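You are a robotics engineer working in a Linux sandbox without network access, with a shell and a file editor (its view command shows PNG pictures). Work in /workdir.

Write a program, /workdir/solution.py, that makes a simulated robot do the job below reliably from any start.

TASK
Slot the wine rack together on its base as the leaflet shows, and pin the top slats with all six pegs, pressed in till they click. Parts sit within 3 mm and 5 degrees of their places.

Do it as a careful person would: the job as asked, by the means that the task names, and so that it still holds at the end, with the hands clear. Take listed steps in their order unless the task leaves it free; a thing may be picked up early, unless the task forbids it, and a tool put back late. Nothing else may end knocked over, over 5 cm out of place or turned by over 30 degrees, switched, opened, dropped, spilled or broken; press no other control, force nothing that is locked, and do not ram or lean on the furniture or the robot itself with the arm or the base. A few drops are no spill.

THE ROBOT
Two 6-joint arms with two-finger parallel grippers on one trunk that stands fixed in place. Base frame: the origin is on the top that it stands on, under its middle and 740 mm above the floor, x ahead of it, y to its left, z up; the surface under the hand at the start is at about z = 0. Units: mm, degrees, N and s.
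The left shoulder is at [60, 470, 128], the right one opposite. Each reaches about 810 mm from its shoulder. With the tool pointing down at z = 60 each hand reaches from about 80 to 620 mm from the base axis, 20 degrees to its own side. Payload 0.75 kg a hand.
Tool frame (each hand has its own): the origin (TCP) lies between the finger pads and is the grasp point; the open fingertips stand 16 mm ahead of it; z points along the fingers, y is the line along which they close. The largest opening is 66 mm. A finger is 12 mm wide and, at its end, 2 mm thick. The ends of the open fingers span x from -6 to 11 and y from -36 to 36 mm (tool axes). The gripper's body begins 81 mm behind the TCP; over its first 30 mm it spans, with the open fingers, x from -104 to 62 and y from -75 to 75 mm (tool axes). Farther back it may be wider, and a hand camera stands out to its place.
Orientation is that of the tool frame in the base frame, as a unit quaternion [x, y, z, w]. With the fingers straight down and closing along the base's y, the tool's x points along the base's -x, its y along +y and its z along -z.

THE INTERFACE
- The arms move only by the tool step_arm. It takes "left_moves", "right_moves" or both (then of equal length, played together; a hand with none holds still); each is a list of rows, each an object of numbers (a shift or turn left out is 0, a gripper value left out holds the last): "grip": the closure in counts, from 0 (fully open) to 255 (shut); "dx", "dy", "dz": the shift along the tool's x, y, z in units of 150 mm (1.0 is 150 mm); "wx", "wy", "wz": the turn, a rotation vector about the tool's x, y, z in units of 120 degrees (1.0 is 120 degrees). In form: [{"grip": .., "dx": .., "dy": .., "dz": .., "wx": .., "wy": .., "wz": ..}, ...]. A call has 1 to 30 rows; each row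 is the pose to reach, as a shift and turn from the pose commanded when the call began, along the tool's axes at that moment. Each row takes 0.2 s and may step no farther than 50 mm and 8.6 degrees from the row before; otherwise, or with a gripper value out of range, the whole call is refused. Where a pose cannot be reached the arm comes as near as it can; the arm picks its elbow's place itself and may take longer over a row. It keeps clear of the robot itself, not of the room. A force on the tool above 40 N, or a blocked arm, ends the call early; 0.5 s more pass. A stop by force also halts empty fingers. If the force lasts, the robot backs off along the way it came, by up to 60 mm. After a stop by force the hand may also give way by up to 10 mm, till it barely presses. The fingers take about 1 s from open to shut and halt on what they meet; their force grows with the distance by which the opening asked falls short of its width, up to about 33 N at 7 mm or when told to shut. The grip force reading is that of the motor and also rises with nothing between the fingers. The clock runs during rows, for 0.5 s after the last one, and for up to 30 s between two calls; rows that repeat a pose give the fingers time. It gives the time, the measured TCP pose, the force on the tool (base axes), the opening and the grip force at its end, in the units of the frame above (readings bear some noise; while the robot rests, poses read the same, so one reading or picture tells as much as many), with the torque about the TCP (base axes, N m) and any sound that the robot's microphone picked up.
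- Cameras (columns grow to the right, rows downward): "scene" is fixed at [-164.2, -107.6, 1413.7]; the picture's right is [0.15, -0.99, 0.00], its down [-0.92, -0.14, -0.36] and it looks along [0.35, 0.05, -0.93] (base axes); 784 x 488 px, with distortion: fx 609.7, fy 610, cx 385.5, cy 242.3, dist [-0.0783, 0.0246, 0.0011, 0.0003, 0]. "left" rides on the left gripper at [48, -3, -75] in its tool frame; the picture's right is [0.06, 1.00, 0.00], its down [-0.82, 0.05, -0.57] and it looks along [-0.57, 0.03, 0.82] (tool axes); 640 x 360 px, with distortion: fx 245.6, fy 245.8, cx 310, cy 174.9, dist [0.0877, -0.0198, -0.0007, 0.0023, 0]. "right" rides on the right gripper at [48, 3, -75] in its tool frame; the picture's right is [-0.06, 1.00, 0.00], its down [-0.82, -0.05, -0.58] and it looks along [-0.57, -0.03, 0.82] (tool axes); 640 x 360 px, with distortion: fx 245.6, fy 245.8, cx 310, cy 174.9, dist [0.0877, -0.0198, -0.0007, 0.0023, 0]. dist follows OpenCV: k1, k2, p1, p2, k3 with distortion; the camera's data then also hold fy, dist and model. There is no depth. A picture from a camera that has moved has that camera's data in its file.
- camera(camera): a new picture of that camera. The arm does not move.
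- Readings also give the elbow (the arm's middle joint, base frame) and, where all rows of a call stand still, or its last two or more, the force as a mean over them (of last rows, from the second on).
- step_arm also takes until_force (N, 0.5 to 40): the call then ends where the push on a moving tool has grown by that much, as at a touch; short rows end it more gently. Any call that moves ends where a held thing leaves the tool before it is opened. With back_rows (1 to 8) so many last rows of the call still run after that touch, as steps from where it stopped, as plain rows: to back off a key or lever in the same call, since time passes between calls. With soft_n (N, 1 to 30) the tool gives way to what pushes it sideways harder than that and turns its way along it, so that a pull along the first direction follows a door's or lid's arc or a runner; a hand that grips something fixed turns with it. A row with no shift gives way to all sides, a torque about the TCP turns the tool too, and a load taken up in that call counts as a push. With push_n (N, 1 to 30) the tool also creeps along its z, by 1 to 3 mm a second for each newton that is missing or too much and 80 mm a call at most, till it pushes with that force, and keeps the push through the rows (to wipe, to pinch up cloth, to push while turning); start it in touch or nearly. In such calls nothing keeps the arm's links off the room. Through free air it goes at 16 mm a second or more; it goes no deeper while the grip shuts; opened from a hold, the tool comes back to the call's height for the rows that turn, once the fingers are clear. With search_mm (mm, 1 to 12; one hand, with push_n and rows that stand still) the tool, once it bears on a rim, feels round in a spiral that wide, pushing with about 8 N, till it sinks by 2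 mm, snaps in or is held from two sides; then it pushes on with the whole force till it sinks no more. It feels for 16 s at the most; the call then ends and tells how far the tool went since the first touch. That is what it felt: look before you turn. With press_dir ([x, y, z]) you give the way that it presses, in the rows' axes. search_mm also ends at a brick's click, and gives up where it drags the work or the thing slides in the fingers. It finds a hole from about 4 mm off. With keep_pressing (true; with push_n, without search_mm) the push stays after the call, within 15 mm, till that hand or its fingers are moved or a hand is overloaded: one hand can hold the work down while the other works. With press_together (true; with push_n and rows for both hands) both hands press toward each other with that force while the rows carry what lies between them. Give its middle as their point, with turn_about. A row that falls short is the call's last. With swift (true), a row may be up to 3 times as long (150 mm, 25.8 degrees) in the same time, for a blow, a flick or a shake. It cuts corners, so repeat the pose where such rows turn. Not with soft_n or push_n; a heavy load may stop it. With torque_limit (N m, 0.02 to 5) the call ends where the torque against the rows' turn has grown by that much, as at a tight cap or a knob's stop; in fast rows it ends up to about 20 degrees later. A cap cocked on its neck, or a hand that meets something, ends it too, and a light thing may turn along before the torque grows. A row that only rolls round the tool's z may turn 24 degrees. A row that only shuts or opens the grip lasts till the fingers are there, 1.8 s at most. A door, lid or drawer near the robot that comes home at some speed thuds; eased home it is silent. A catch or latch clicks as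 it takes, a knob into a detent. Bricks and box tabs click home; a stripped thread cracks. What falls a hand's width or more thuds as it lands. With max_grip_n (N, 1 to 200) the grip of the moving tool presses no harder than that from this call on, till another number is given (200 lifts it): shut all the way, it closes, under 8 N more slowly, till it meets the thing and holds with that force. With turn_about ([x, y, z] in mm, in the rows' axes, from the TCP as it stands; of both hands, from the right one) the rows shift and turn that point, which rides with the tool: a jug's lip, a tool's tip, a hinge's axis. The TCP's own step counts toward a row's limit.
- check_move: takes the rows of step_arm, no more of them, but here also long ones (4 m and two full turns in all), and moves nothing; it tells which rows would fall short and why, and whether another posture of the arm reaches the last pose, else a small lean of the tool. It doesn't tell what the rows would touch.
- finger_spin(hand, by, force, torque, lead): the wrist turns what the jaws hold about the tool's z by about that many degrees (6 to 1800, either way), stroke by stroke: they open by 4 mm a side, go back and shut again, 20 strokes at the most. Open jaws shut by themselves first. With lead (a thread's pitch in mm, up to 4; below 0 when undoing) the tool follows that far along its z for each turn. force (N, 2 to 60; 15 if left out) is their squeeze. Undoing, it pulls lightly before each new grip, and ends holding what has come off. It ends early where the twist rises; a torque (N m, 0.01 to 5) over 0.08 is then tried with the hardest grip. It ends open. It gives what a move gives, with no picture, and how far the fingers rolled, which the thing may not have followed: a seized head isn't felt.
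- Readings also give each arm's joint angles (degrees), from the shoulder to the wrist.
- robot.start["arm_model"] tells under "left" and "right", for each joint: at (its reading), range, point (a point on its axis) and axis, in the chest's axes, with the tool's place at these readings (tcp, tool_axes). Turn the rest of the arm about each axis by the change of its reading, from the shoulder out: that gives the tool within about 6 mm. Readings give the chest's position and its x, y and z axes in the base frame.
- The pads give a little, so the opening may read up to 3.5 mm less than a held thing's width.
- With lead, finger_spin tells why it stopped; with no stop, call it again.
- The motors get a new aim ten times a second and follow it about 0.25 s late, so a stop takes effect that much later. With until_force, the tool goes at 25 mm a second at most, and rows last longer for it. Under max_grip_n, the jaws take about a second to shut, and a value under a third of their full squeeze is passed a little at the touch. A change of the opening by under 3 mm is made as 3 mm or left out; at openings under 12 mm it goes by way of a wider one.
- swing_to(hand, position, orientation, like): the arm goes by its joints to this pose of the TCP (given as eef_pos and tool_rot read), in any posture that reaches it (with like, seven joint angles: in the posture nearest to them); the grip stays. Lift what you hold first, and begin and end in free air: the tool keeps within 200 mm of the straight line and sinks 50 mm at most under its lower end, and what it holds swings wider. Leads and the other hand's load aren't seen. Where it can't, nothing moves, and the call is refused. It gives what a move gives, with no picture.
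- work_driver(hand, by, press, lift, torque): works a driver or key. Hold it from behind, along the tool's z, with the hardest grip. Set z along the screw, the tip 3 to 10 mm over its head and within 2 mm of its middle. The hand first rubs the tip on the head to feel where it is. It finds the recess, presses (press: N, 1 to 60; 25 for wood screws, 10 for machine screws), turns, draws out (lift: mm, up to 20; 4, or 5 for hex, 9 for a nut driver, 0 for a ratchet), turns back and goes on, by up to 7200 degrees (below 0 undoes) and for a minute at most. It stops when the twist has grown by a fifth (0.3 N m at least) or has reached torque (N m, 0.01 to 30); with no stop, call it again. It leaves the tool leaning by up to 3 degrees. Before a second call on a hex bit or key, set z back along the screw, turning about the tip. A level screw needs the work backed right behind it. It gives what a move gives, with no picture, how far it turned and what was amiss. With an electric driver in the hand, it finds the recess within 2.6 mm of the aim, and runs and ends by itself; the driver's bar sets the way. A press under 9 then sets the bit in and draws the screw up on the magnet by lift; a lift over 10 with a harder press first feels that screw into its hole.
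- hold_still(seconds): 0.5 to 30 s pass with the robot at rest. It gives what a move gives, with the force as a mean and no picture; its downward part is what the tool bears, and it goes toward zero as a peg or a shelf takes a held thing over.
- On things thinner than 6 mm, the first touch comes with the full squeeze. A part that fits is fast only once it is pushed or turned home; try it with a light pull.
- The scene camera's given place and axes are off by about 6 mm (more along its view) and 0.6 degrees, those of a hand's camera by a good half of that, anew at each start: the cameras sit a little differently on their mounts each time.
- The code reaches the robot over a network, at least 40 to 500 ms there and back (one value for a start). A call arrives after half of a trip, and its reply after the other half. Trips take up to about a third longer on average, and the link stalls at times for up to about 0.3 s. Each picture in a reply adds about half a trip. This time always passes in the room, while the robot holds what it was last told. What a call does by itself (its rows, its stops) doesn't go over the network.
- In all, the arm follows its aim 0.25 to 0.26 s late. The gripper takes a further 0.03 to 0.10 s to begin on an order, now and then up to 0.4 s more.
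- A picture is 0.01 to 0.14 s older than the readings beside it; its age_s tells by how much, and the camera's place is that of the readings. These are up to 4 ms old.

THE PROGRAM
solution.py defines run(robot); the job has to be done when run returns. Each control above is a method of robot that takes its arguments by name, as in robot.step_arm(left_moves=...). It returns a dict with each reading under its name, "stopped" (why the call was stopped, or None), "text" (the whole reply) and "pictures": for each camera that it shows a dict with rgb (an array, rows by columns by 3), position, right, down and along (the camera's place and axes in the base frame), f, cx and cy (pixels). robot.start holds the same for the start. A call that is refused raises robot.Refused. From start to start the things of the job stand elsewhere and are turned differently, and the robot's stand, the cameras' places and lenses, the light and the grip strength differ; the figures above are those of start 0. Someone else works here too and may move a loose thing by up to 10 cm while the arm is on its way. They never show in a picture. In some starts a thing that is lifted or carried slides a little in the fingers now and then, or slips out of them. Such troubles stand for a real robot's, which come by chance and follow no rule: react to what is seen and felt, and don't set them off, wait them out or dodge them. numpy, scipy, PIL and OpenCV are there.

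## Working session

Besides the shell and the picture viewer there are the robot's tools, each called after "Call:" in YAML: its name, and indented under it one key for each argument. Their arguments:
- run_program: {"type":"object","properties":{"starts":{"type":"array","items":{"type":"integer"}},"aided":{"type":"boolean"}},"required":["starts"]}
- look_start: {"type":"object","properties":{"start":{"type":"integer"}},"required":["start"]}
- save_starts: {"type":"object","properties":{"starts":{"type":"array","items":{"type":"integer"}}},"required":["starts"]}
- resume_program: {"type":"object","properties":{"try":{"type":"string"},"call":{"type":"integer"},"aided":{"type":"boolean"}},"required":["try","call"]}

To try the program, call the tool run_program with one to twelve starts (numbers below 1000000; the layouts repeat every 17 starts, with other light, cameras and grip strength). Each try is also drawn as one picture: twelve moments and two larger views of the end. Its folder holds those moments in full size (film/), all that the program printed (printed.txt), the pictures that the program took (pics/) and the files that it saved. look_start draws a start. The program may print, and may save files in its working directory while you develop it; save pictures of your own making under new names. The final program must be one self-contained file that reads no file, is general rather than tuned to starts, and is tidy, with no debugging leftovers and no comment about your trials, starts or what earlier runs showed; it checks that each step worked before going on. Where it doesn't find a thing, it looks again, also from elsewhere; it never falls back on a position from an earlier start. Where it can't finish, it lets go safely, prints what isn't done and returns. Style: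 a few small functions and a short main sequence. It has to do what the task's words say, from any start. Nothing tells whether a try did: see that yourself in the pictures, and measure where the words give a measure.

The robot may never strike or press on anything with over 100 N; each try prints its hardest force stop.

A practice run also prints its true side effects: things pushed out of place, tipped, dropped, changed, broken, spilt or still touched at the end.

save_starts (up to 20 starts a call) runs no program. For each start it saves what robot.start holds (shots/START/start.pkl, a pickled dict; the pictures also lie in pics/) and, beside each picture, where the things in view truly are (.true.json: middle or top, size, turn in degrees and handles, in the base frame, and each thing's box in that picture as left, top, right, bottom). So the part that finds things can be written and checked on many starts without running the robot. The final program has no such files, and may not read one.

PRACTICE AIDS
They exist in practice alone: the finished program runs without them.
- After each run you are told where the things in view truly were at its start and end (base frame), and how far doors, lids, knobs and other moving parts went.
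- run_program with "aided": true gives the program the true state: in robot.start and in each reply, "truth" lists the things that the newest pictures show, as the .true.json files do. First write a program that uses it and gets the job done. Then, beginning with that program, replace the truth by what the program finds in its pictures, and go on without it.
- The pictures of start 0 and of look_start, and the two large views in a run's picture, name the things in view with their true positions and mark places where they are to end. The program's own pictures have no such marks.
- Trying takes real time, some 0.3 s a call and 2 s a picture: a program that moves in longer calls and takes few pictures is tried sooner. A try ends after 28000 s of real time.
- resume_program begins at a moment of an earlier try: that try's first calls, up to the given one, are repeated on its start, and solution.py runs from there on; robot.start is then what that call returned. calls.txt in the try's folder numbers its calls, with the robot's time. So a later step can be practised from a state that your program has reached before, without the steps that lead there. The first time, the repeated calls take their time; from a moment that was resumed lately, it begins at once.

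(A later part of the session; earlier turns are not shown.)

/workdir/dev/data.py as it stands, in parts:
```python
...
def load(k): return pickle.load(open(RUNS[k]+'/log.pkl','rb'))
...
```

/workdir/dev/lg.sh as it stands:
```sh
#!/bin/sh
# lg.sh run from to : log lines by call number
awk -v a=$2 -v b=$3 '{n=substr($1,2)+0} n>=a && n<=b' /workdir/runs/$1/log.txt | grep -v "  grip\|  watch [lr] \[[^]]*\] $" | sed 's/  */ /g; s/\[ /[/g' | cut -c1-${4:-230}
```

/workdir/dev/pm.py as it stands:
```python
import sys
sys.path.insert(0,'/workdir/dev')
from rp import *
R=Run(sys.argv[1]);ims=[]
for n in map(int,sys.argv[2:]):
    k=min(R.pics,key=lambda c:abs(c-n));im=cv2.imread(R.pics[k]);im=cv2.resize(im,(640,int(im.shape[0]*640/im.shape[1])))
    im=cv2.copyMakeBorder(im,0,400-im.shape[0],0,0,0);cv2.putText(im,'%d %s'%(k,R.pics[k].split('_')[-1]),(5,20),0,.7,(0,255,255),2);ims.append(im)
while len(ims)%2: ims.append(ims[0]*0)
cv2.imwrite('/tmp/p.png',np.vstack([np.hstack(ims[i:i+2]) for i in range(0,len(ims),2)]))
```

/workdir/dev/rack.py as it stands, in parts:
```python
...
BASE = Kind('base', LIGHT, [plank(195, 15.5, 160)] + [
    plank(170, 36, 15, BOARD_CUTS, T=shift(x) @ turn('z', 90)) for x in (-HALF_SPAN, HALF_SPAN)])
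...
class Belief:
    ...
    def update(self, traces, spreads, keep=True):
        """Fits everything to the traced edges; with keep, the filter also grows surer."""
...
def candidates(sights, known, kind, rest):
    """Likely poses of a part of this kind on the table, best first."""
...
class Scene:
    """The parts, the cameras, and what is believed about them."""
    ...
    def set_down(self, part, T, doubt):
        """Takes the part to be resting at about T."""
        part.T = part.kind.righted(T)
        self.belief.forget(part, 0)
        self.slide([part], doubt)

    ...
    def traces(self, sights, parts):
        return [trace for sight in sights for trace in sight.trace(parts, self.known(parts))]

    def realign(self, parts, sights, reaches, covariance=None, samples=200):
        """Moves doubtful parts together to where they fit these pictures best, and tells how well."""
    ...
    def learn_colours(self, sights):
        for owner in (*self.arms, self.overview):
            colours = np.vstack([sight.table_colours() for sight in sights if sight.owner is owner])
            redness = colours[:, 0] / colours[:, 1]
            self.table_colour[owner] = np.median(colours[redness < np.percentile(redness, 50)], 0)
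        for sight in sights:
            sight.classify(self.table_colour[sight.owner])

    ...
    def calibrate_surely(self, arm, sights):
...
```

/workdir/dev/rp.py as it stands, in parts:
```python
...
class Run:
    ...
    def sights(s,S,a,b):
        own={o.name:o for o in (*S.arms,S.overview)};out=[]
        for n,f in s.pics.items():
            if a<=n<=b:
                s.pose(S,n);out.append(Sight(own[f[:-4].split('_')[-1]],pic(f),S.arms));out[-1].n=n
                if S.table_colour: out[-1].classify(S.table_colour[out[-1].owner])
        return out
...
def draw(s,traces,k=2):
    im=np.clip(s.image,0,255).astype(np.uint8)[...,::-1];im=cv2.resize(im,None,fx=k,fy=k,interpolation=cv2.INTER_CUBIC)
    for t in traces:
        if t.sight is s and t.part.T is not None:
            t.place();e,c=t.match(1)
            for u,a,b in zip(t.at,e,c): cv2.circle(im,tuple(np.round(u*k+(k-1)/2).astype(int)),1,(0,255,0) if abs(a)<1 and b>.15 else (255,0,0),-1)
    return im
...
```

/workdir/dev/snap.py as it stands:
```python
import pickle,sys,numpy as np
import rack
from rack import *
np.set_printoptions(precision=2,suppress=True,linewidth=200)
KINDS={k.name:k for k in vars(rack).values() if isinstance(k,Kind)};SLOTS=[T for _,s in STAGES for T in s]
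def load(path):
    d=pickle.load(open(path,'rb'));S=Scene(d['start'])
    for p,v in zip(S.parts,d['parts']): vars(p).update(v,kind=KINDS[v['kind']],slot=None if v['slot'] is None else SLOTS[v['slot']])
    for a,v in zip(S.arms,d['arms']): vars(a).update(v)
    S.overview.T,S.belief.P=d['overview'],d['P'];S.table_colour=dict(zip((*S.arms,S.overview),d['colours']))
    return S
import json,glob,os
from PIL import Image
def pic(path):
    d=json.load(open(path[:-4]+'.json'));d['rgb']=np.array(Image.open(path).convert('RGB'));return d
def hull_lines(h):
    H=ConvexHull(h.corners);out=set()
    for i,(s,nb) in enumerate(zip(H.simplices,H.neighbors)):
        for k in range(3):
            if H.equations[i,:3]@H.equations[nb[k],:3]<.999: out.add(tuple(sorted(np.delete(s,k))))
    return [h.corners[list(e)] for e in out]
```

```bash
cd /workdir/dev; cat > t53.py <<'E'
from rp import *
R=Run('032_start81');st=pickle.load(open('/workdir/shots/81/start.pkl','rb'))
S=Scene(st);sights=R.sights(S,1,39);S.learn_colours(sights)
ov=[s for s in sights if s.owner is S.overview]
T=candidates(ov,[],BASE,BASE.rest)[0];S.set_down(S.base,T,15.);S.realign([S.base],ov[-2:],(6,4,2.5,1.5));S.set_down(S.base,S.base.T,15.)
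S.belief.update(S.traces(ov,[S.base]),(2,1,1))
print(S.calibrate_surely(S.arms[0],[s for s in sights if s.owner is S.arms[0]]))
r=[s for s in sights if s.owner is S.arms[1]]
print(S.calibrate_surely(S.arms[1],r),S.arms[1].offset)
tr=S.traces(r,[S.base])
ims=[np.hstack([draw(s,tr,1),np.uint8(s.classes[...,::-1]*255)])[:280] for s in r]
ims=[cv2.resize(i,None,fx=.75,fy=.75,interpolation=cv2.INTER_AREA) for i in ims]
cv2.imwrite('/tmp/p.png',np.vstack([np.hstack(ims[i:i+2]) for i in range(0,len(ims),2)]))
E
python3 t53.py
```

```text
True
False [-2.4 -1.6 -0.2  5.7  1.8 -1.3]
```

View /tmp/p.png

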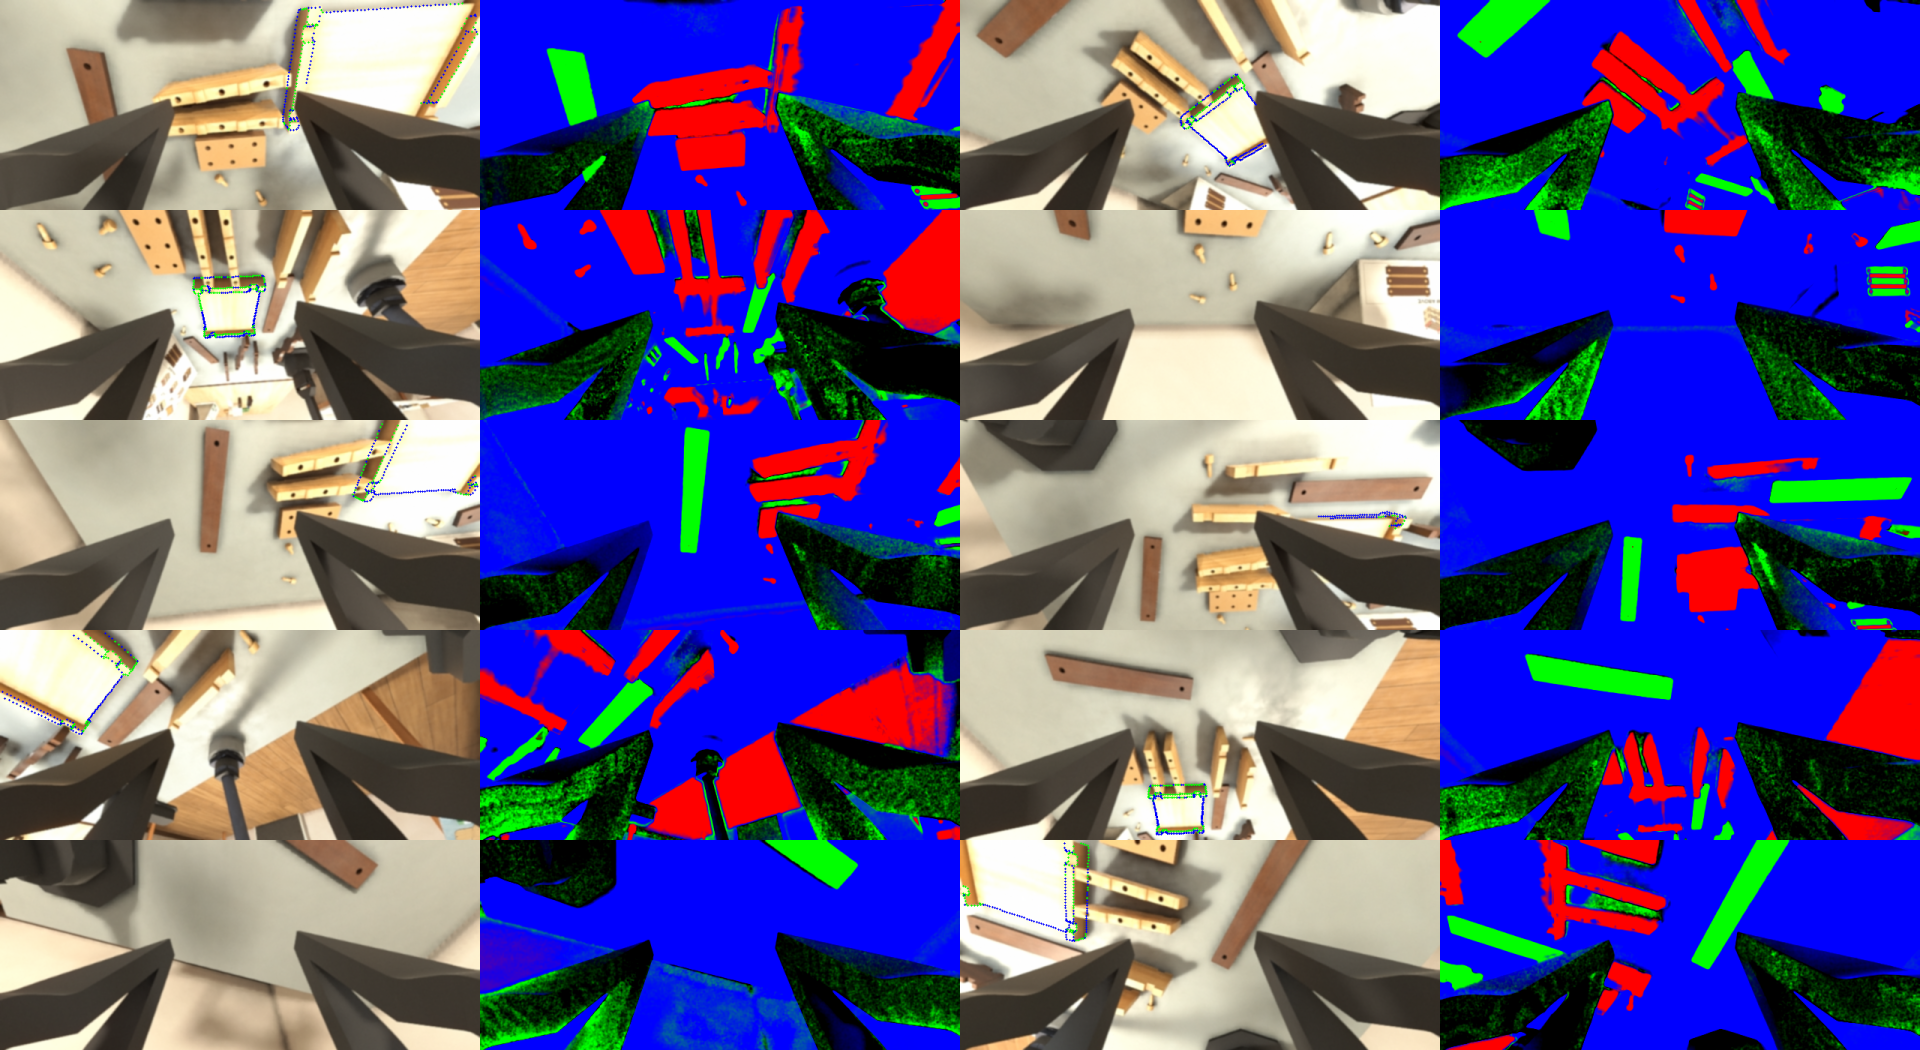

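```bash
cd /workdir/dev; python3 - <<'E'
import cv2,numpy as np
from rp import *
R=Run('032_start81')
fs=[f for n,f in R.pics.items() if 'right' in f]
im=cv2.imread(fs[0])[...,::-1];print(im[40:140:25,450:600:30].reshape(-1,3).tolist())
im=cv2.imread(fs[2])[...,::-1];print(im[110:160:15,280:340:20].reshape(-1,3).tolist());print('table',im[120:170:15,230:255:10].reshape(-1,3).tolist())
im=cv2.imread(fs[7])[...,::-1];print('table',im[200:260:20,330:360:10].reshape(-1,3).tolist())
E
cd ..; dev/lg.sh 032_start86 85 200 190 | grep -v "straight\|travel" | head -70
```

```text
[[255, 255, 254], [255, 255, 255], [254, 255, 254], [255, 255, 253], [255, 255, 244], [255, 255, 251], [255, 254, 246], [255, 255, 247], [255, 255, 240], [255, 255, 236], [255, 255, 232], [255, 255, 223], [255, 254, 227], [255, 255, 243], [255, 255, 235], [255, 255, 235], [255, 255, 239], [254, 255, 250], [255, 255, 255], [255, 244, 179]]
[[255, 226, 158], [254, 247, 180], [255, 253, 197], [255, 255, 243], [255, 255, 209], [255, 255, 229], [254, 255, 245], [255, 254, 217], [255, 255, 227], [255, 255, 229], [255, 255, 212], [255, 255, 197]]
table [[242, 243, 226], [247, 249, 232], [248, 249, 234], [193, 176, 139], [243, 244, 229], [254, 254, 244], [88, 82, 71], [251, 253, 238], [254, 255, 243], [200, 192, 172], [207, 198, 171], [232, 233, 217]]
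table [[227, 223, 202], [220, 182, 122], [185, 175, 140], [242, 237, 210], [255, 255, 200], [196, 147, 111], [243, 242, 224], [189, 137, 101], [185, 136, 101]]
[87 174s] look l:0.68 | p17 [3.2 1.7 -0.1] 0.37/65
[87 174s] CARRY left p18 [530. 189.2 6.3] -> [130.2 111.9 6.5] relay cost 8.9 lean 10/10 at [-9.6 -0. 35.7] cpu 38
[93 187s] chase b0
[93 187s] look l:0.42 s:0.77 | b0 [29.8 -6. -0.1] 0.21/189
[93 187s] PRINT Trying again, as something has been moved
[93 187s] RECOVER
[101 197s] look s:0.80 l:0.87 r:0.80 | b0 [-0. 2.9 -0. ] 0.83/333 ; p17 [-0.1 0. -0. ] 0.37/28
[101 197s] CARRY left p18 [530. 189.8 6.3] -> [255.9 108.2 6.5] relay cost 8.7 lean 5/5 at [-9.4 0. 30.1] cpu 43
[104 206s] look l:0.89 s:0.81 | 
[118 233s] look l:0.80 | p18 [-1.4 -0.3 0. ] 0.82/65
[118 233s] CARRY left p19 [627.1 51.8 6.5] -> [113.4 103.5 6.5] relay cost 11.0 lean 55/55 at [-10.8 0. 26.2] cpu 45
[122 239s] look l:0.86 s:0.82 | 
[135 266s] chase p17
[135 266s] look l:0.74 | p17 [-11.4 -2.7 0. ] 0.04/30 ; p19 [-5. 3.8 -0. ] 0.61/87
[135 266s] CARRY left r7 [428.5 405.7 28. ] -> [340.5 136.6 47.6] slot cost 2.2 lean 0/0 at [-3.2 -0. 26. ] cpu 47
[140 275s] look l:0.91 s:0.82 | 
[144 285s] STOP stopped in row 9 (left hand): the held thing left the tool; the commanded pose is now the measured one clock: 285.0
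[144 285s] TEXT ['stopped in row 9 (left hand): the held thing left the tool; the commanded pose is now the measured one']
[144 285s] PRINT Trying again, as the arm was stopped: stopped in row 9 (left hand): the held thing left the tool; the commanded pose is now the measured one
[144 285s] RECOVER
[153 294s] look s:0.79 l:0.84 r:0.79 | p19 [0.1 -0. -0. ] 0.26/25
[156 294s] find r7?
[162 310s] find r7?
[170 331s] find r7?
[178 353s] find r7?
[186 373s] find r7?
[194 397s] find r7?
```

```bash
cd /workdir; dev/lg.sh 032_start86 140 150 190; dev/lg.sh 032_start86 200 720 170 | grep -v "straight\|travel\| watch\|RECOVER" | head -120
```

```text
[140 275s] look l:0.91 s:0.82 | 
[141 278s] straight l d [0.3 -0.7 -50.1] err [0.2 1. 0.4] [0.2 0.1 -0. ] F [0.9 -1.2 2.3] CONTACT
[143 282s] straight l d [0. 0. 55.] err [-0.3 -0.2 -2.7] [0.5 0.2 0.2] F [0.2 0.9 -4.4] 
[144 285s] STOP stopped in row 9 (left hand): the held thing left the tool; the commanded pose is now the measured one clock: 285.0
[144 285s] TEXT ['stopped in row 9 (left hand): the held thing left the tool; the commanded pose is now the measured one']
[144 285s] PRINT Trying again, as the arm was stopped: stopped in row 9 (left hand): the held thing left the tool; the commanded pose is now the measured one
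[144 285s] RECOVER
[146 287s] straight l d [0. 0. 0.] err [-0.1 -0.4 0.5] [-0. -0.2 -0. ] F [1. 0.1 -3.3] CONTACT
[148 291s] straight l d [-7.8 6. 48.7] err [0.3 -0. 8.2] [-0.9 -0.7 0.1] F [-0.3 -0.7 -2.9] 
[150 294s] travel l [267.7 438.2 309. ] err [0.9 -0.5 -2. ]
[201 419s] find r7?
[209 442s] find r7?
[218 468s] find r7?
[218 468s] MISSING ['r7']
[218 468s] CARRY left r6 [342.3 415.3 28. ] -> [340.4 137.1 47.6] slot cost 2.3 lean 0/0 at [-3.2 -0. 26. ] cpu 105
[224 490s] look l:0.84 s:0.83 | 
[232 506s] look l:0.89 r:0.78 | r6 [-0.3 -0.8 0.6] 0.81/227 ; inhand [-0.3 -0.4 -0.3 -0.2 -0.3 0.2]
[235 509s] look l:0.85 r:0.84 | r6 [-0. 0.3 -0.5] 0.87/278 ; inhand [0. -0.4 0.1 -0.3 -0.1 0.2] ; feet [1. -1.3 15.8 1. -0.4 16.7]
[239 513s] look l:0.76 r:0.82 | r6 [-0.2 0. 0.5] 0.80/229 ; inhand [0.1 -0.5 -0.4 -0.6 -0. 0.1] ; feet [-0.2 -0.1 0.4 -0.2 -0.3 0.6]
[244 518s] look l:0.85 r:0.85 | feet [-0.3 -0.1 0.4 -0.3 -0.1 0.3]
[244 518s] CARRY left r8 [271. 419.4 28. ] -> [456.2 141.7 47.6] slot cost 4.9 lean 30/30 at [-2.8 -0. 37.4] cpu 106
[249 527s] look l:0.96 s:0.79 | b0 [-0. -0. -0.] 0.45/30
[258 549s] look l:0.79 r:0.73 | r8 [-0.9 0.1 0.1] 0.84/237 ; inhand [0.4 0.9 0.1 0.1 0.1 -0.1]
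[265 557s] chase r8
[265 557s] look l:0.51 r:0.42 | r8 [0.2 -0.2 1.1] 0.21/265 ; inhand [2.3 0.6 -0.4 -0.4 -7. 0.1] ; feet [0.5 -0.3 7.8 -0.9 -1.5 32.2]
[273 568s] look l:0.58 r:0.54 | r8 [0.4 -0.3 0.5] 0.41/232 ; inhand [4.1 0.3 -0.1 -0.2 -15. 1. ] ; feet [-2.4 -1.2 2.7 -3.7 -1.4 25.9]
[274 573s] wiggle err [-0. 0.5 -0.5]
[277 575s] look l:0.38 r:0.68 | r6 [0.5 -0.4 -0. ] 0.47/167 ; r8 [0.5 0.4 1.8] 0.79/242 ; inhand [5.9 -0.2 -1.1 -0.1 -20.6 0.6] ; feet [0.4 -6.5 13.8 -0.2 -3.2 30.3]
[280 578s] look l:0.65 r:0.77 | r8 [-1. 0.2 0.1] 0.89/239 ; inhand [5.8 0.7 -1.3 -0. -20.7 0.4] ; feet [2.6 -3. 25.1 1.8 -1.9 43.6]
[287 586s] look l:0.80 r:0.79 | r8 [-0.2 -0.2 0.2] 0.88/231 ; inhand [6.1 0.8 -1.4 0. -20.9 0.4] ; feet [-0.5 -3.6 32.3 -0.5 -4.1 30.5]
[295 599s] look l:0.75 r:0.78 | r8 [0.4 0.4 0.9] 0.85/211 ; inhand [6.5 0.2 -2.2 0.1 -20.9 0.2] ; feet [-2.8 -10.9 38.7 -3. -6. 30.6]
[296 604s] wiggle err [6.9 -0.4 41.1]
[300 612s] look l:0.78 r:0.78 | r8 [-0.1 -0.7 -1.6] 0.92/197 ; inhand [5.7 0.5 -0.7 -0.1 -20.9 0.1] ; feet [-4.5 -12.4 44.7 -4.8 -7.5 34.9]
[303 614s] look l:0.82 r:0.72 | r8 [-0.2 -0.2 0.9] 0.83/150 ; inhand [6.5 0.6 -1.1 -0.3 -21. -0.2]
[310 626s] look l:0.82 r:0.77 | r8 [0. 0.3 -0.7] 0.92/204 ; inhand [5.8 0.6 -0.9 -0.1 -21.1 0.1]
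[319 643s] look l:0.81 r:0.76 | r8 [0. -0. 0.1] 0.89/190 ; inhand [5.9 0.6 -1. -0.1 -20.9 0.2] ; feet [-3.1 -12.7 47. -3.5 -8.4 36. ]
[320 648s] wiggle err [7. 1.1 42.2]
[324 656s] look l:0.81 r:0.76 | r8 [-0.3 0.2 0.1] 0.88/194 ; inhand [5.9 1. -1.2 -0. -20.9 0.2] ; feet [-4. -10.9 46.1 -4.2 -7. 36.5]
[325 659s] PRINT Trying again, as the rail does not go in
[333 676s] chase p15
[333 676s] look l:0.81 r:0.75 | r8 [-0.1 -0.5 0.2] 0.90/207 ; l13 [0.1 0.6 0. ] 0.45/52 ; p15 LOST(0.00/35) ; inhand [6.3 0.7 -1. -0.4 -21.2 -0.3]
[340 686s] look l:0.83 | 
[347 699s] look s:0.81 l:0.83 r:0.81 | p17 [-0.2 -0.1 0. ] 0.40/25 ; p19 [0. 0. -0.] 0.23/26
[350 699s] find r7? p15?
[356 715s] find r7? p15?
[364 738s] find r7? p15?
[371 760s] find r7? p15?
[378 783s] find r7? p15?
[387 812s] find r7? p15?
[397 840s] find r7? p15?
[405 863s] find r7? p15?
[412 883s] find r7? p15?
[420 909s] find r7? p15?
[429 938s] find r7? p15?
[429 938s] MISSING ['r7', 'p15']
[429 938s] CARRY left r8 [351.8 386.1 27.9] -> [457.8 143.6 47.6] slot cost 2.4 lean 0/0 at [-3.2 -0. 26. ] cpu 190
[435 962s] look l:0.94 s:0.83 | 
[444 983s] look l:0.67 r:0.84 | r8 [-0.1 -0.4 0.1] 0.92/252 ; inhand [0.5 -0. 0.1 -0.3 0.2 0.3]
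[451 991s] chase r8
[451 991s] look l:0.42 r:0.66 | r8 [-0.3 -2.5 -0.3] 0.20/189 ; inhand [-1.6 -0.5 0.9 -0.7 9.4 -0.2] ; feet [-0.3 -0.3 0.8 -2.7 1.3 32.6]
[459 1001s] look l:0.53 r:0.77 | d3 [-0. -0.1 -0. ] 0.48/31 ; r8 [1.1 -2. 1.4] 0.62/136 ; inhand [-3.4 0.5 0.3 -0.3 18.3 -0.3] ; feet [-1. -1.5 -0. -2.9 -1. 28.5]
[460 1006s] wiggle err [0.4 2.5 -4.2]
[463 1009s] chase b0
[463 1009s] chase r8
[463 1009s] look l:0.13 r:0.54 | b0 [-1.6 5.5 0. ] 0.46/158 ; r6 [-1.5 5.1 0. ] 0.35/191 ; r8 [0.3 0. 4.3] 0.29/127 ; inhand [-4.3 0.8 -3.4 0.1 27.7 -0.3] ; feet [0.7 -2.
[466 1011s] chase b0
[466 1011s] look l:0.50 r:0.62 | b0 [-0.6 4.2 0.1] 0.49/186 ; r6 [-0.4 4.1 0.2] 0.44/201 ; r8 [-0.8 -1.5 0.9] 0.72/120 ; inhand [-5.8 -0.2 -3.8 -0. 28.7 -0.3] ; feet [-1.
[473 1020s] look l:0.38 r:0.82 | r8 [0.2 0.2 0.2] 0.79/156 ; inhand [-5.7 -0. -3.9 -0.2 28.9 -0.4] ; feet [-4.2 -1. 32. -4.2 -1.4 28.4]
[481 1032s] look l:0.38 r:0.83 | r8 [0.1 0.2 0.1] 0.81/161 ; inhand [-5.5 -0. -4. 0.9 29.5 -1.1] ; feet [-5.7 -5.7 34.7 -5.8 -2.9 27.9]
[482 1037s] wiggle err [1.1 3.5 2.8]
[483 1041s] STOP stopped in row 14 (left hand): the force on the tool passed its limit at 40 N (the readings are from after the stop); the commanded pose is now the measu
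[483 1041s] PRINT Trying again, as the arm was stopped: stopped in row 14 (left hand): the force on the tool passed its limit at 40 N (the readings are from after the sto
[492 1059s] look l:0.80 r:0.80 | r8 [-0.1 0.1 0.1] 0.87/208 ; inhand [-5.4 -0.1 -4.1 0.3 29.4 -1. ]
[502 1074s] chase r8
[502 1074s] look l:0.60 | r8 LOST(0.24/121)
[507 1083s] look s:0.81 l:0.84 r:0.83 | p19 [0.1 -0.1 0. ] 0.32/26
[510 1083s] find r7[544 100] r8? p15?
[517 1105s] find r8[512 283] p15[432 322]
[517 1105s] CARRY left r7 [544.4 99.7 27.4] -> [347.8 368.7 28. ] relay cost 8.3 lean 20/20 at [3. 0. 24.9] cpu 211
[524 1128s] look l:0.87 s:0.80 | 
[533 1146s] look l:0.83 r:0.77 | r7 [-0.7 0. 0.2] 0.84/175 ; inhand [-0.8 0.5 0.5 -0.5 -0. -0.1]
[539 1155s] look l:0.86 | 
[539 1155s] CARRY left r8 [512.4 282.4 17.4] -> [560. -31.3 28. ] relay cost 16.4 lean 11/55 at [-119. 12.5 -4.6] cpu 213
[545 1167s] look l:0.75 s:0.81 | p1 [-0.1 0.2 -0. ] 0.40/40
[553 1186s] look l:0.68 r:0.84 | r8 [-1.8 0.8 -5.4] 0.88/321 ; inhand [-0.7 0.8 -0.6 1.2 0.8 1.8]
[559 1195s] look l:0.85 | 
[559 1195s] CARRY left p15 [431.7 322.3 6.4] -> [417.2 347.9 6.5] relay cost 8.4 lean 5/5 at [-8. -0. 38.] cpu 215
[565 1209s] look l:0.90 s:0.80 | 
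[576 1228s] look l:0.90 | 
[576 1228s] CARRY left r7 [347.6 367.8 28.1] -> [454.9 154.2 47.6] slot cost 2.4 lean 0/0 at [3.2 0. 26. ] cpu 216
[580 1233s] look l:0.94 s:0.81 | 
[588 1250s] look l:0.71 r:0.83 | r7 [-0.4 -1.2 -3.2] 0.83/227 ; inhand [-1.1 -0.5 4.4 -0.3 0. 0.2]
[591 1253s] look l:0.68 r:0.80 | r7 [-0.1 0.2 -0.3] 0.76/255 ; inhand [-0.8 -0.6 4.8 -0.5 0.1 0.1] ; feet [0.9 -1.2 14.9 0.8 -1.1 16.1]
[599 1262s] look l:0.71 r:0.80 | r7 [0.2 0.2 -0. ] 0.73/234 ; inhand [-0.7 -0.4 4.9 -0.8 0. 0.1] ; feet [-0.6 -0.4 0.3 -0.6 -0.6 0.5]
[604 1267s] chase p14
[604 1267s] look l:0.80 r:0.80 | p14 LOST(0.10/25) ; feet [-0.5 -0.6 0.3 -0.5 -0.8 0. ]
[609 1276s] find p14?
[615 1287s] find p14[241 53]
[615 1287s] CARRY left r8 [558.2 -32.4 28. ] -> [338. 386.5 28. ] relay cost 13.7 lean 40/40 at [-119. 11.5 -7.2] cpu 218
[620 1298s] look l:0.73 s:0.79 | 
[628 1317s] chase p17
[628 1317s] look l:0.70 r:0.69 | r8 [-0.9 -2.1 -8.1] 0.40/207 ; l13 [-0.3 0.8 0. ] 0.23/50 ; p17 [8.6 2.1 -0. ] 0.20/62 ; inhand [-5. -1.2 4.2 0.9 1.4 1.7]
[634 1326s] look l:0.79 | r8 [1.4 1. -0. ] 0.73/185
[634 1326s] CARRY left n4 [147.9 -34.5 38. ] -> [390. 254.9 97.7] slot cost 2.3 lean 0/0 at [-3.2 -0. 46. ] cpu 221
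[639 1338s] look l:0.85 s:0.79 | 
[650 1360s] look l:0.78 r:0.83 | n4 [-0. 0.3 -3.4] 0.81/198 ; s11 [0.1 -0. -0. ] 0.47/57 ; inhand [0.3 0.2 3.7 -1. -0.2 0. ]
[653 1362s] look l:0.77 r:0.81 | n4 [-0.1 0.1 -0.1] 0.90/183 ; inhand [0.3 0.3 3.8 -1. -0.2 0. ] ; feet [0.1 -1. 16.7 0.1 -0.6 16.2]
[657 1366s] look l:0.71 r:0.82 | n4 [-0.3 0.2 0.1] 0.90/161 ; inhand [0.6 0.5 3.7 -1.5 -0.1 -0.2] ; feet [-0.1 -1.3 -0.5 -0.1 -0.8 -0.5]
[662 1372s] look l:0.84 r:0.82 | feet [-0.2 -1. -0.3 -0.2 -0.5 -0.3]
[662 1372s] CARRY left n2 [236.7 -77. 38. ] -> [404.5 45.4 97.8] slot cost 2.6 lean 10/10 at [-3.2 -0. 46.6] cpu 222
[668 1385s] look l:0.86 s:0.79 | 
[672 1394s] STOP stopped in row 7 (left hand): the held thing left the tool; the commanded pose is now the measured one clock: 1394.4
[672 1394s] TEXT ['stopped in row 7 (left hand): the held thing left the tool; the commanded pose is now the measured one']
[672 1394s] PRINT Trying again, as the arm was stopped: stopped in row 7 (left hand): the held thing left the tool; the commanded pose is now the measured one
[681 1405s] chase p1
[681 1405s] chase d3
[681 1405s] chase d5
[681 1405s] look s:0.76 l:0.83 r:0.57 | p1 LOST(0.19/61) ; d3 LOST(0.23/112) ; d5 LOST(0.18/118) ; p15 [0.1 -0.1 -0. ] 0.46/25 ; p17 [-0.1 0.1 -0. ] 0.43/27
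[684 1405s] find p1[352 -103] d2[448 -108] n3[503 -86] d5[442 -119]
[684 1405s] CARRY right d5 [441.7 -118.6 33.2] -> [498.7 -414.2 85. ] relay cost 12.6 lean 54/90 at [-75.5 12.5 -4.6] cpu 235
[689 1428s] chase d5
[689 1428s] look r:0.50 s:0.77 | p1 [-0.3 -0.9 0.1] 0.20/46 ; d2 [0.2 -0.4 1.6] 0.78/63 ; d5 [5.3 10.3 -8.9] 0.10/175
[689 1428s] PRINT Trying again, as something has been moved
[697 1438s] look s:0.81 l:0.85 r:0.85 | p19 [0.1 -0.1 0. ] 0.27/25
[697 1438s] CARRY left r8 [340.3 387. 26.9] -> [124.4 34.8 28. ] relay cost 12.7 lean 65/65 at [119. -9.8 -8.3] cpu 236
[701 1445s] look l:0.65 s:0.77 | b0 [0.1 0.4 -0. ] 0.50/124 ; p1 [-0. 0. 0.] 0.31/36
[711 1469s] look l:0.81 r:0.73 | p1 [0.1 -0.1 -0.1] 0.08/54 ; r8 [1.4 1.3 -3.9] 0.88/301 ; inhand [0.7 -1.2 -1.8 -0.6 1.4 1.7]
[717 1478s] look l:0.92 | 
[717 1478s] PRINT Trying again, as the notched board cannot be pushed free
```

```bash
cd /workdir/dev; python3 pm.py 032_start86 139 151 152 153 161 162 169 170
```

```text
(no output)
```

View /tmp/p.png

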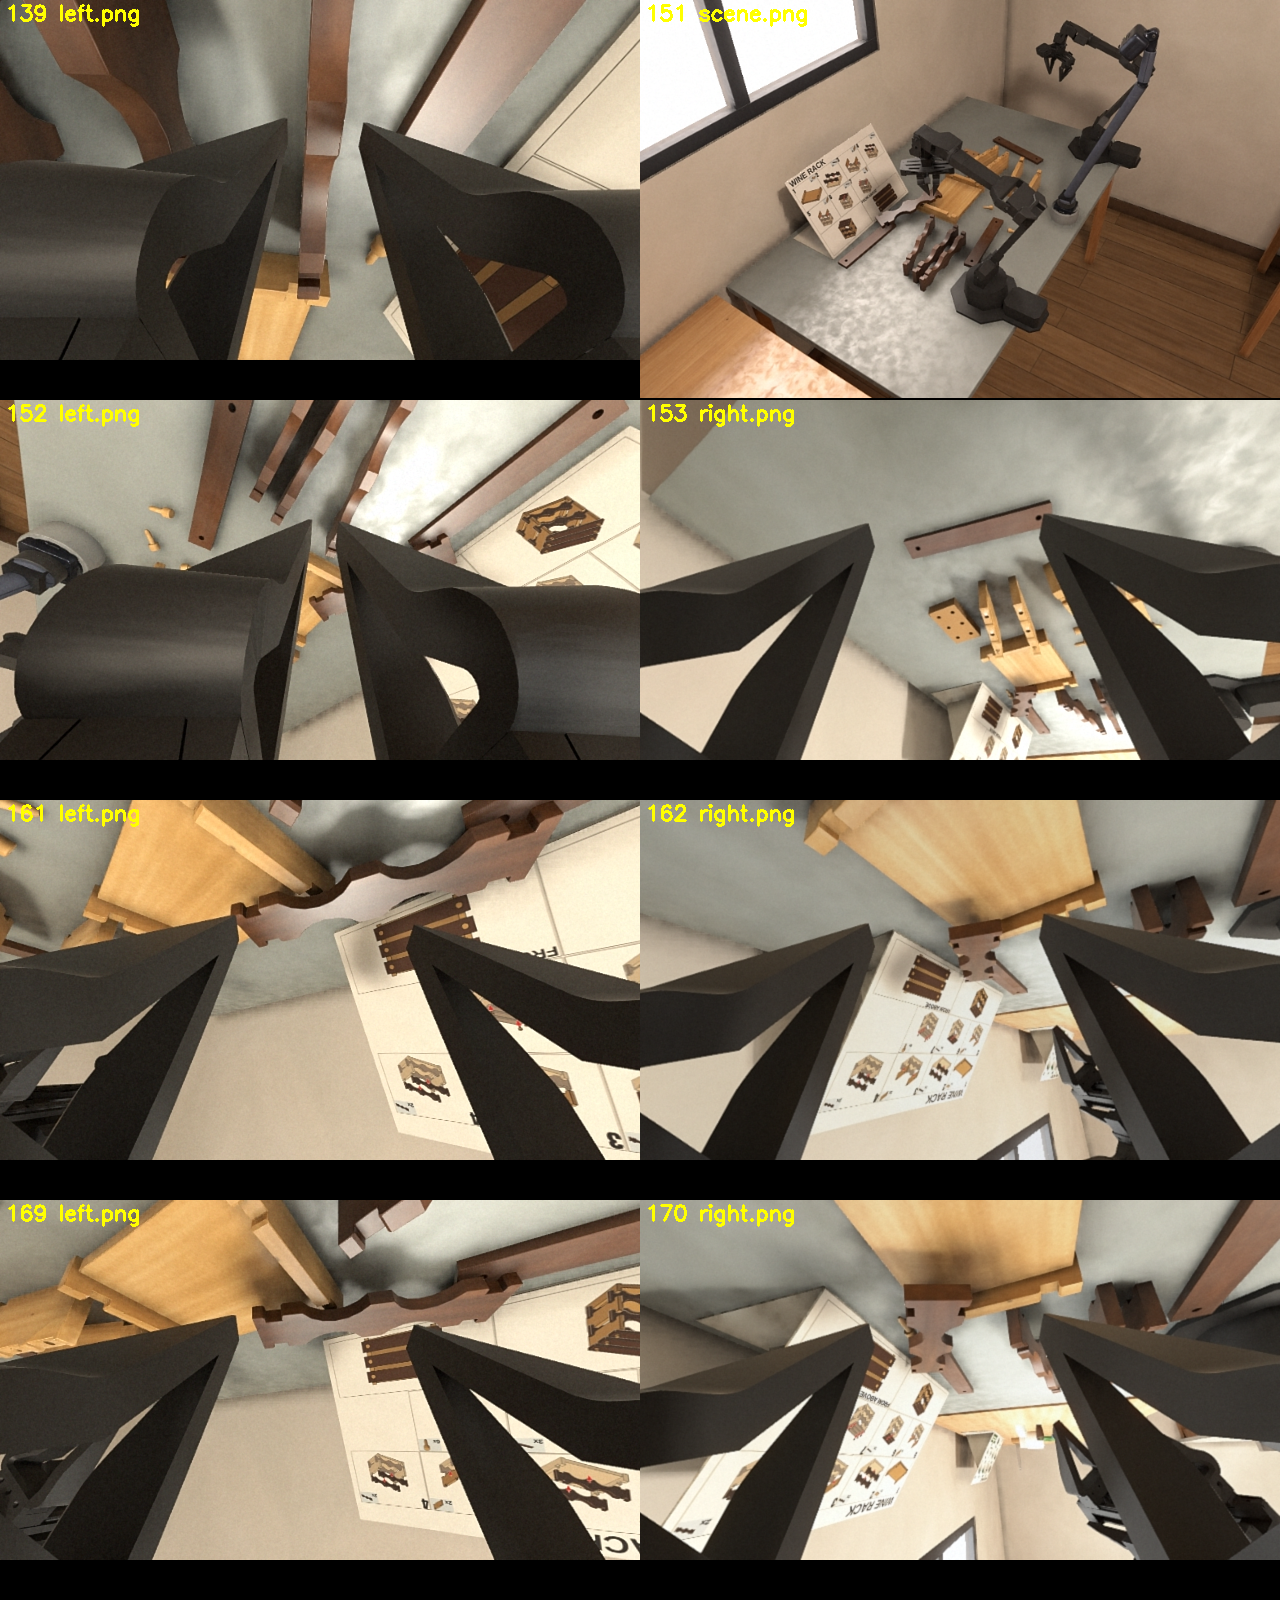

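```bash
cd /workdir; cat src/f_plan.py
```

```text
# ---------------------------------------------------------------- keeping clear

def cloud(hull, spacing):
    """Points spread over the skin of a convex solid."""
    corners = hull.corners
    points = (corners + np.linspace(0, 1, 41)[:, None, None, None] * (corners[:, None] - corners)).reshape(-1, 3)
    points = points[hull.distance(points) > -1]
    return np.vstack([corners, points[np.unique(np.round(points / spacing), axis=0, return_index=True)[1]]])


FINGER_CLOUDS = [cloud(hull, 11) for hull in FINGERS]
HAND_CLOUDS = [cloud(hull, 14) for frame, hull in LINKS if frame == 5]
ARM_CLOUDS = [(frame, cloud(hull, 32)) for frame, hull in LINKS if 1 < frame < 5]
TABLE = [(box_hull((-60, -900, -300), (900, 900, -3)), np.eye(4))]
FIXTURES = [(box_hull(low, high), np.eye(4)) for low, high in (
    ((815, -900, 0), (900, 900, 900)), ((-300, 780, 0), (900, 900, 900)), ((-300, -900, 0), (900, -780, 900)),
    ((-300, -50, 0), (48, 50, 900)), ((-300, -200, 250), (0, 200, 900)))] + [
    (round_hull([(radius, 0), (radius, height)]), shift(60, y))
    for y in (470, -470) for radius, height in ((108, 12), (68, 78), (52, 160))]


def hand(tools, opening):
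    """The pieces of a hand at these poses, fingers first, each as points, poses and extra room wanted."""
    fingers = [(points, tools @ shift(0, side * opening / 2), 0) for points, side in zip(FINGER_CLOUDS, (1, -1))]
    return fingers + [(points, tools, 3) for points in HAND_CLOUDS]


def bodies(arm, q, opening, load=None):
    """The moving pieces of an arm in these postures. Its load may slide down in the fingers."""
    F = arm.frames(q)
    out = hand(F[5], opening) + [(points, F[frame], 10) for frame, points in ARM_CLOUDS]
    return out + [(load.kind.points, shift(0, 0, -slide) @ F[5] @ arm.grip, -slide / 4) for slide in (0, 36) if load]


class Room:
    """Posed solids to keep clear of."""

    def __init__(self, solids):
        self.solids = [solid for solid, _ in solids]
        self.into = inverse(np.array([T @ solid.T for solid, T in solids]))
        self.low, self.high = (np.array([[getattr(s, end)] for s in self.solids]) for end in ('low', 'high'))

    def gaps(self, pieces, enough=25.0):
        """How near the pieces come to anything, for each of their poses."""
        gap = np.full(len(pieces[0][1]), enough)
        for points, poses, extra in pieces:
            middle = (points.min(0) + points.max(0)) / 2
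            local = (poses @ np.r_[middle, 1] @ np.swapaxes(self.into, 1, 2))[..., :3]
            rough = norm(local - np.clip(local, self.low, self.high)) - norm(points - middle).max() - extra
            for k in np.flatnonzero((rough < gap).any(1)):
                near = np.flatnonzero((rough[k] < gap) & (gap > 0))
                A = self.into[k] @ poses[near]
                exact = self.solids[k].distance(points @ np.swapaxes(A[:, :3, :3], 1, 2) + A[:, None, :3, 3])
                gap[near] = np.minimum(gap[near], exact.min(1) - extra)
        return gap


OWN_FOOT = Room([(round_hull([(r, -128), (r, top)]), np.eye(4)) for r, top in ((123, -35), (53, 48))])
LEVERS = np.array([10, 10, 8, 4, 5, 2.5])


def allowed(q, opening):
    """The robot keeps a hand away from the foot of its arm, and goes by its readings in that."""
    return OWN_FOOT.gaps(hand(chain(q)[5], opening), 1.0) > 0


def between(a, b, step=10.0):
    return np.linspace(a, b, 2 + int(norm((b - a) * LEVERS) / step))


def stopovers(arm, ends, spread, count=150):
    """Random postures above both ends of a way and in between."""
    far = RANDOM.uniform(0, 1, (count, 1, 1))
    moves = far * (RANDOM.normal(0, 45 * spread, (count, 2, 3)) + [0, 0, 220])
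    backed = arm.frames(ends)[5] @ shift(0, 0, -100 * far[..., 0] * RANDOM.uniform(0, 1, (count, 2)))
    above = arm.solve(shift(*np.moveaxis(moves, -1, 0)) @ backed)
    first, last = np.where(np.isnan(above), ends, above).swapaxes(0, 1)
    q = (first + RANDOM.uniform(-0.1, 1.1, (3, count, 1)) * (last - first)).reshape(-1, 6)
    q = np.vstack([*above, q + spread * RANDOM.normal([0, -12, -8, 0, 0, 0], [6, 14, 14, 8, 12, 15], q.shape)])
    return q[np.all((q > LOWEST) & (q < HIGHEST), 1)]


def way_out(arm, start, gaps):
    """Postures that lead from the start, by short steps, up and away to where there is more room."""
    way = [start]
    for _ in range(20):
        near = np.clip(way[-1] + 20 * unit(RANDOM.normal(size=(50, 6))) / LEVERS, LOWEST, HIGHEST)
        moved = arm.frames(near)[5][:, :3, 3] - arm.frames(start)[5][:3, 3]
        way.append(near[np.argmax(gaps(near) + 0.12 * norm(moved) + 0.06 * moved[:, 2])])
    return np.array(way[1:])


def shortest_way(nodes, passable):
    """Indices that lead from node 0 to node 1, trying each link only when it is wanted."""
    lengths, checked = norm((nodes[:, None] - nodes) * LEVERS) + 1, set()
    lengths[lengths > np.sort(lengths, 1)[:, :20].max(1, keepdims=True)] = np.inf
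    for _ in range(150):
        before, way = dijkstra(lengths, directed=False, indices=1, return_predecessors=True)[1], [0]
        while before[way[-1]] >= 0:
            way.append(before[way[-1]])
        blocked = [link for link in zip(way, way[1:]) if link not in checked and not passable(*nodes[list(link)])]
        checked.update(zip(way, way[1:]))
        if not blocked:
            return way[:len(way) * (len(way) > 1)]
        for a, b in blocked:
            lengths[a, b] = lengths[b, a] = np.inf


def cut_corners(way, passable):
    kept = [0]
    while kept[-1] < len(way) - 1:
        kept.append(next(k for k in range(len(way) - 1, kept[-1], -1)
                         if k == kept[-1] + 1 or passable(way[kept[-1]], way[k])))
    return way[kept]


def route(arm, goal, room, shunned=None):
    """Postures that lead the arm to the goal clear of the room, and its load clear of what is shunned.
    Less room is asked for near the two ends and near the ways out from them."""
    ends = np.array([arm.q, goal])

    def gaps(q):
        pieces = bodies(arm, q, arm.width, arm.load)
        return np.minimum(room.gaps(pieces), shunned.gaps(pieces[-1:]) if shunned else np.inf)

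    def clear(q):
        away = norm((q[:, None] - tight) * LEVERS)
        wanted = np.minimum(0.7 * np.maximum(tight_gaps, 0) + 0.06 * away, tight_gaps + 0.4 * away).min(1)
        return (gaps(q) >= wanted.clip(max=21) - 1) & (allowed(q, arm.width) | (away[:, :2].min(1) < 25))

    def passable(a, b):
        return clear(between(a, b)).all()

    if np.isnan(goal).any():
        raise NoWay('out of reach of the %s arm' % arm.name)
    tight, tight_gaps, outlets = ends, gaps(ends), ends
    if tight_gaps[1] < -2:
        raise NoWay('no room for the %s arm' % arm.name)
    if passable(*ends):
        return ends
    for spread in (0.7, 1.0, 1.0, 1.5, 2.0):
        q = stopovers(arm, outlets, spread)
        nodes = np.vstack([tight, q[clear(q)]])
        way = shortest_way(nodes, passable)
        if way:
            return cut_corners(nodes[way], passable)
        exits = np.array([way_out(arm, end, gaps) for end in ends])
        outlets, exits = exits[:, -1], exits.reshape(-1, 6)
        tight = np.vstack([ends, exits[gaps(exits) > min(4, gaps(ends).min())]])
        tight_gaps = gaps(tight)
    raise NoWay('no way for the %s arm' % arm.name)


# ---------------------------------------------------------------- choosing grasps

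HOVER = 55.0


def backed_off(tool):
    """Where the empty hand comes from and goes back to."""
    return tool @ shift(12 * tool[..., 2, 0], 0, 12 * tool[..., 2, 2] - 38)


def lifted(tool):
    return shift(0, 0, HOVER) @ tool


def over_table(tools):
    """The tool poses, raised where the fingertips would meet the table."""
    tips = tools[..., 2, :] @ np.array([(x, y, 16, 1) for x in TIP_X + TIP_WIDTH / 2 * np.array([-1, 1])
                                        for y in (-10, 10)]).T
    return shift(0, 0, np.maximum(1 - tips.min(-1), 0)) @ tools


def clears_table(tools, openings):
    return (tools[:, 2, 2] < 0.1) & (Room(TABLE).gaps(hand(over_table(tools), openings), 3.0) > 2.5)


class Holds:
    """Ways to hold one kind of part. Each family gives the fingertips' poses in the part's frame, the part's
    thickness there, the opening, the cost, and whether the hold is too rough for anything but moving the part."""

    def __init__(self, kind, *families):
        tools = np.vstack([family[0] for family in families]) @ shift(-TIP_X, 0, -16)
        columns = np.hstack([np.broadcast_arrays(*family[1:]) for family in families])
        room, pieces = Room([(solid, np.eye(4)) for solid in kind.solids]), hand(tools, columns[1])
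        free = (room.gaps(pieces[:2]) > 0.6) & (room.gaps(pieces[2:]) > 3)
        self.tools, self.rough = tools[free], columns[3, free] > 0
        self.thickness, self.openings, self.costs = columns[:3, free]

    def suit(self, T):
        """Tells which holds keep the hand off the table for a part at T."""
        return clears_table(T @ self.tools, self.openings)


def face_holds(kind, offsets):
    """Rails and boards are held well down their faces; where it is tight, nearer to the top and opened less."""
    x, lean, spin, way = combinations(offsets, np.arange(-60, 61, 10.0), (0, 180), range(3))
    depth, reach, opening, cost = np.array([(30, 16, 28, 0), (17, 16, 28, 1), (12, 11, 23, 3)])[way].T
    tips = pointing(x, 0, kind.high[2] - depth, 0, lean, spin) @ shift(0, 0, reach)
    return tips, 15, opening, (lean / 40) ** 2 + (x / 40) ** 2 + cost, False


def ear_holds(kind, notch_at):
    """One that lies flat is held by a corner, with one finger in the notch next to it."""
    end, lean, spin = combinations((-1, 1), np.arange(15, 61, 5.0), (0, 180))
    ear, (y, z) = kind.high[0] - notch_at - 8, TIP_WIDTH / 2 * np.array([f(np.radians(lean)) for f in (np.cos, np.sin)])
    tips = turn('x', -90) @ pointing(end * (kind.high[0] - ear / 2), y - 7, z - 6, -90, lean, spin)
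    sides = [turn('z', a) @ T for a in (0, 180) for T in [np.eye(4), kind.flip][:1 + (kind in REVERSIBLE)]]
    return np.vstack([T @ tips for T in sides]), ear, ear + 8, np.tile((lean / 40) ** 2, len(sides)) + 6, True


def slat_holds():
    x, lean, spin = combinations((-112, -90, -60, -30, 0, 30, 60, 90, 112), np.arange(-60, 61, 10.0), (0, 180))
    tips = pointing(x, 0, 2 + TIP_WIDTH / 2 * np.abs(np.sin(np.radians(lean))), 0, lean, spin)
    return tips, 40, 49, (lean / 40) ** 2 + (x / 40) ** 2, np.abs(x) > 60


def peg_holds():
    """Pegs are held by the head. Held askew, by the shaft or end to end, one can only be brought nearer."""
    ways = [(32.5, skew, 28, abs(skew) / 10) for skew in range(-20, 21, 10)]
    ways += [(15, skew, 22 + abs(skew) / 4, 2 + (skew / 30) ** 2) for skew in range(-60, 61, 10)]
    ways += [(19.5, skew, 50, 3 + abs(abs(skew) - 90) / 5) for skew in (-80, -70, 70, 80, 90)]
    way, back, lean, spin = combinations(range(len(ways)), (0, 180), np.arange(0, 56, 5.0), (0, 180))
    along, skew, opening, cost = np.array(ways)[way].T
    x, _, z = apply(PEG.rest, along[:, None] * [0, 0, 1]).T
    beyond = (z - 1.5 - TIP_WIDTH / 2 * np.sin(np.radians(lean))) / np.cos(np.radians(lean))
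    tips = pointing(x, 0, z, 180 + skew + back, lean, spin) @ shift(0, 0, beyond)
    rough = (cost > 0) | (back > 0) | (lean < 10)
    return inverse(PEG.rest) @ tips, 16, opening, ((lean - 30 * ~rough) / 40) ** 2 + cost, rough


HOLDS = {RAIL: Holds(RAIL, face_holds(RAIL, (-84, 0, 84)), ear_holds(RAIL, HALF_SPAN)),
         **{kind: Holds(kind, face_holds(kind, (-30, 0, 30)), ear_holds(kind, RAIL_GAP)) for kind in (NOTCHED, DRILLED)},
         SLAT: Holds(SLAT, slat_holds()), PEG: Holds(PEG, peg_holds())}


def rate(arm, tools, openings, room=None):
    """How awkward it is to come to each of these tool poses; infinite where it cannot be done."""
    shape, tools = tools.shape[:-2], tools.reshape(-1, 4, 4)
    q = arm.solve(np.array([tools, shift(0, 0, 14) @ tools, lifted(tools), backed_off(tools)]))
    cost = (6 / (np.minimum(q - LOWEST, HIGHEST - q).min(0) + 3)).sum(1) + np.ptp(q, axis=0).max(1) / 30
    able = np.ptp(q, axis=0).max(1) < 35
    if room and able.any():
        q, opening = q[:, able].reshape(-1, 6), np.tile(np.broadcast_to(openings, shape).ravel()[able], 4)
        gap = (room.gaps(bodies(arm, q, opening), 8.0) * allowed(q, opening)).reshape(4, -1).min(0)
        cost[able] += np.where(gap > 2.5, 2 / np.maximum(gap - 2, 0.5), np.inf)
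    return np.where(able, cost, np.inf).reshape(shape)


def rate_holds(arm, kind, poses, room, chosen):
    """For each pose of a part and each hold, what it costs; holds not chosen are left infinite."""
    holds = HOLDS[kind]
    costs = np.full((len(poses), len(holds.costs)), np.inf)
    costs[:, chosen] = rate(arm, poses[:, None] @ holds.tools[chosen], holds.openings[chosen], room)
    return costs + holds.costs / 2
```

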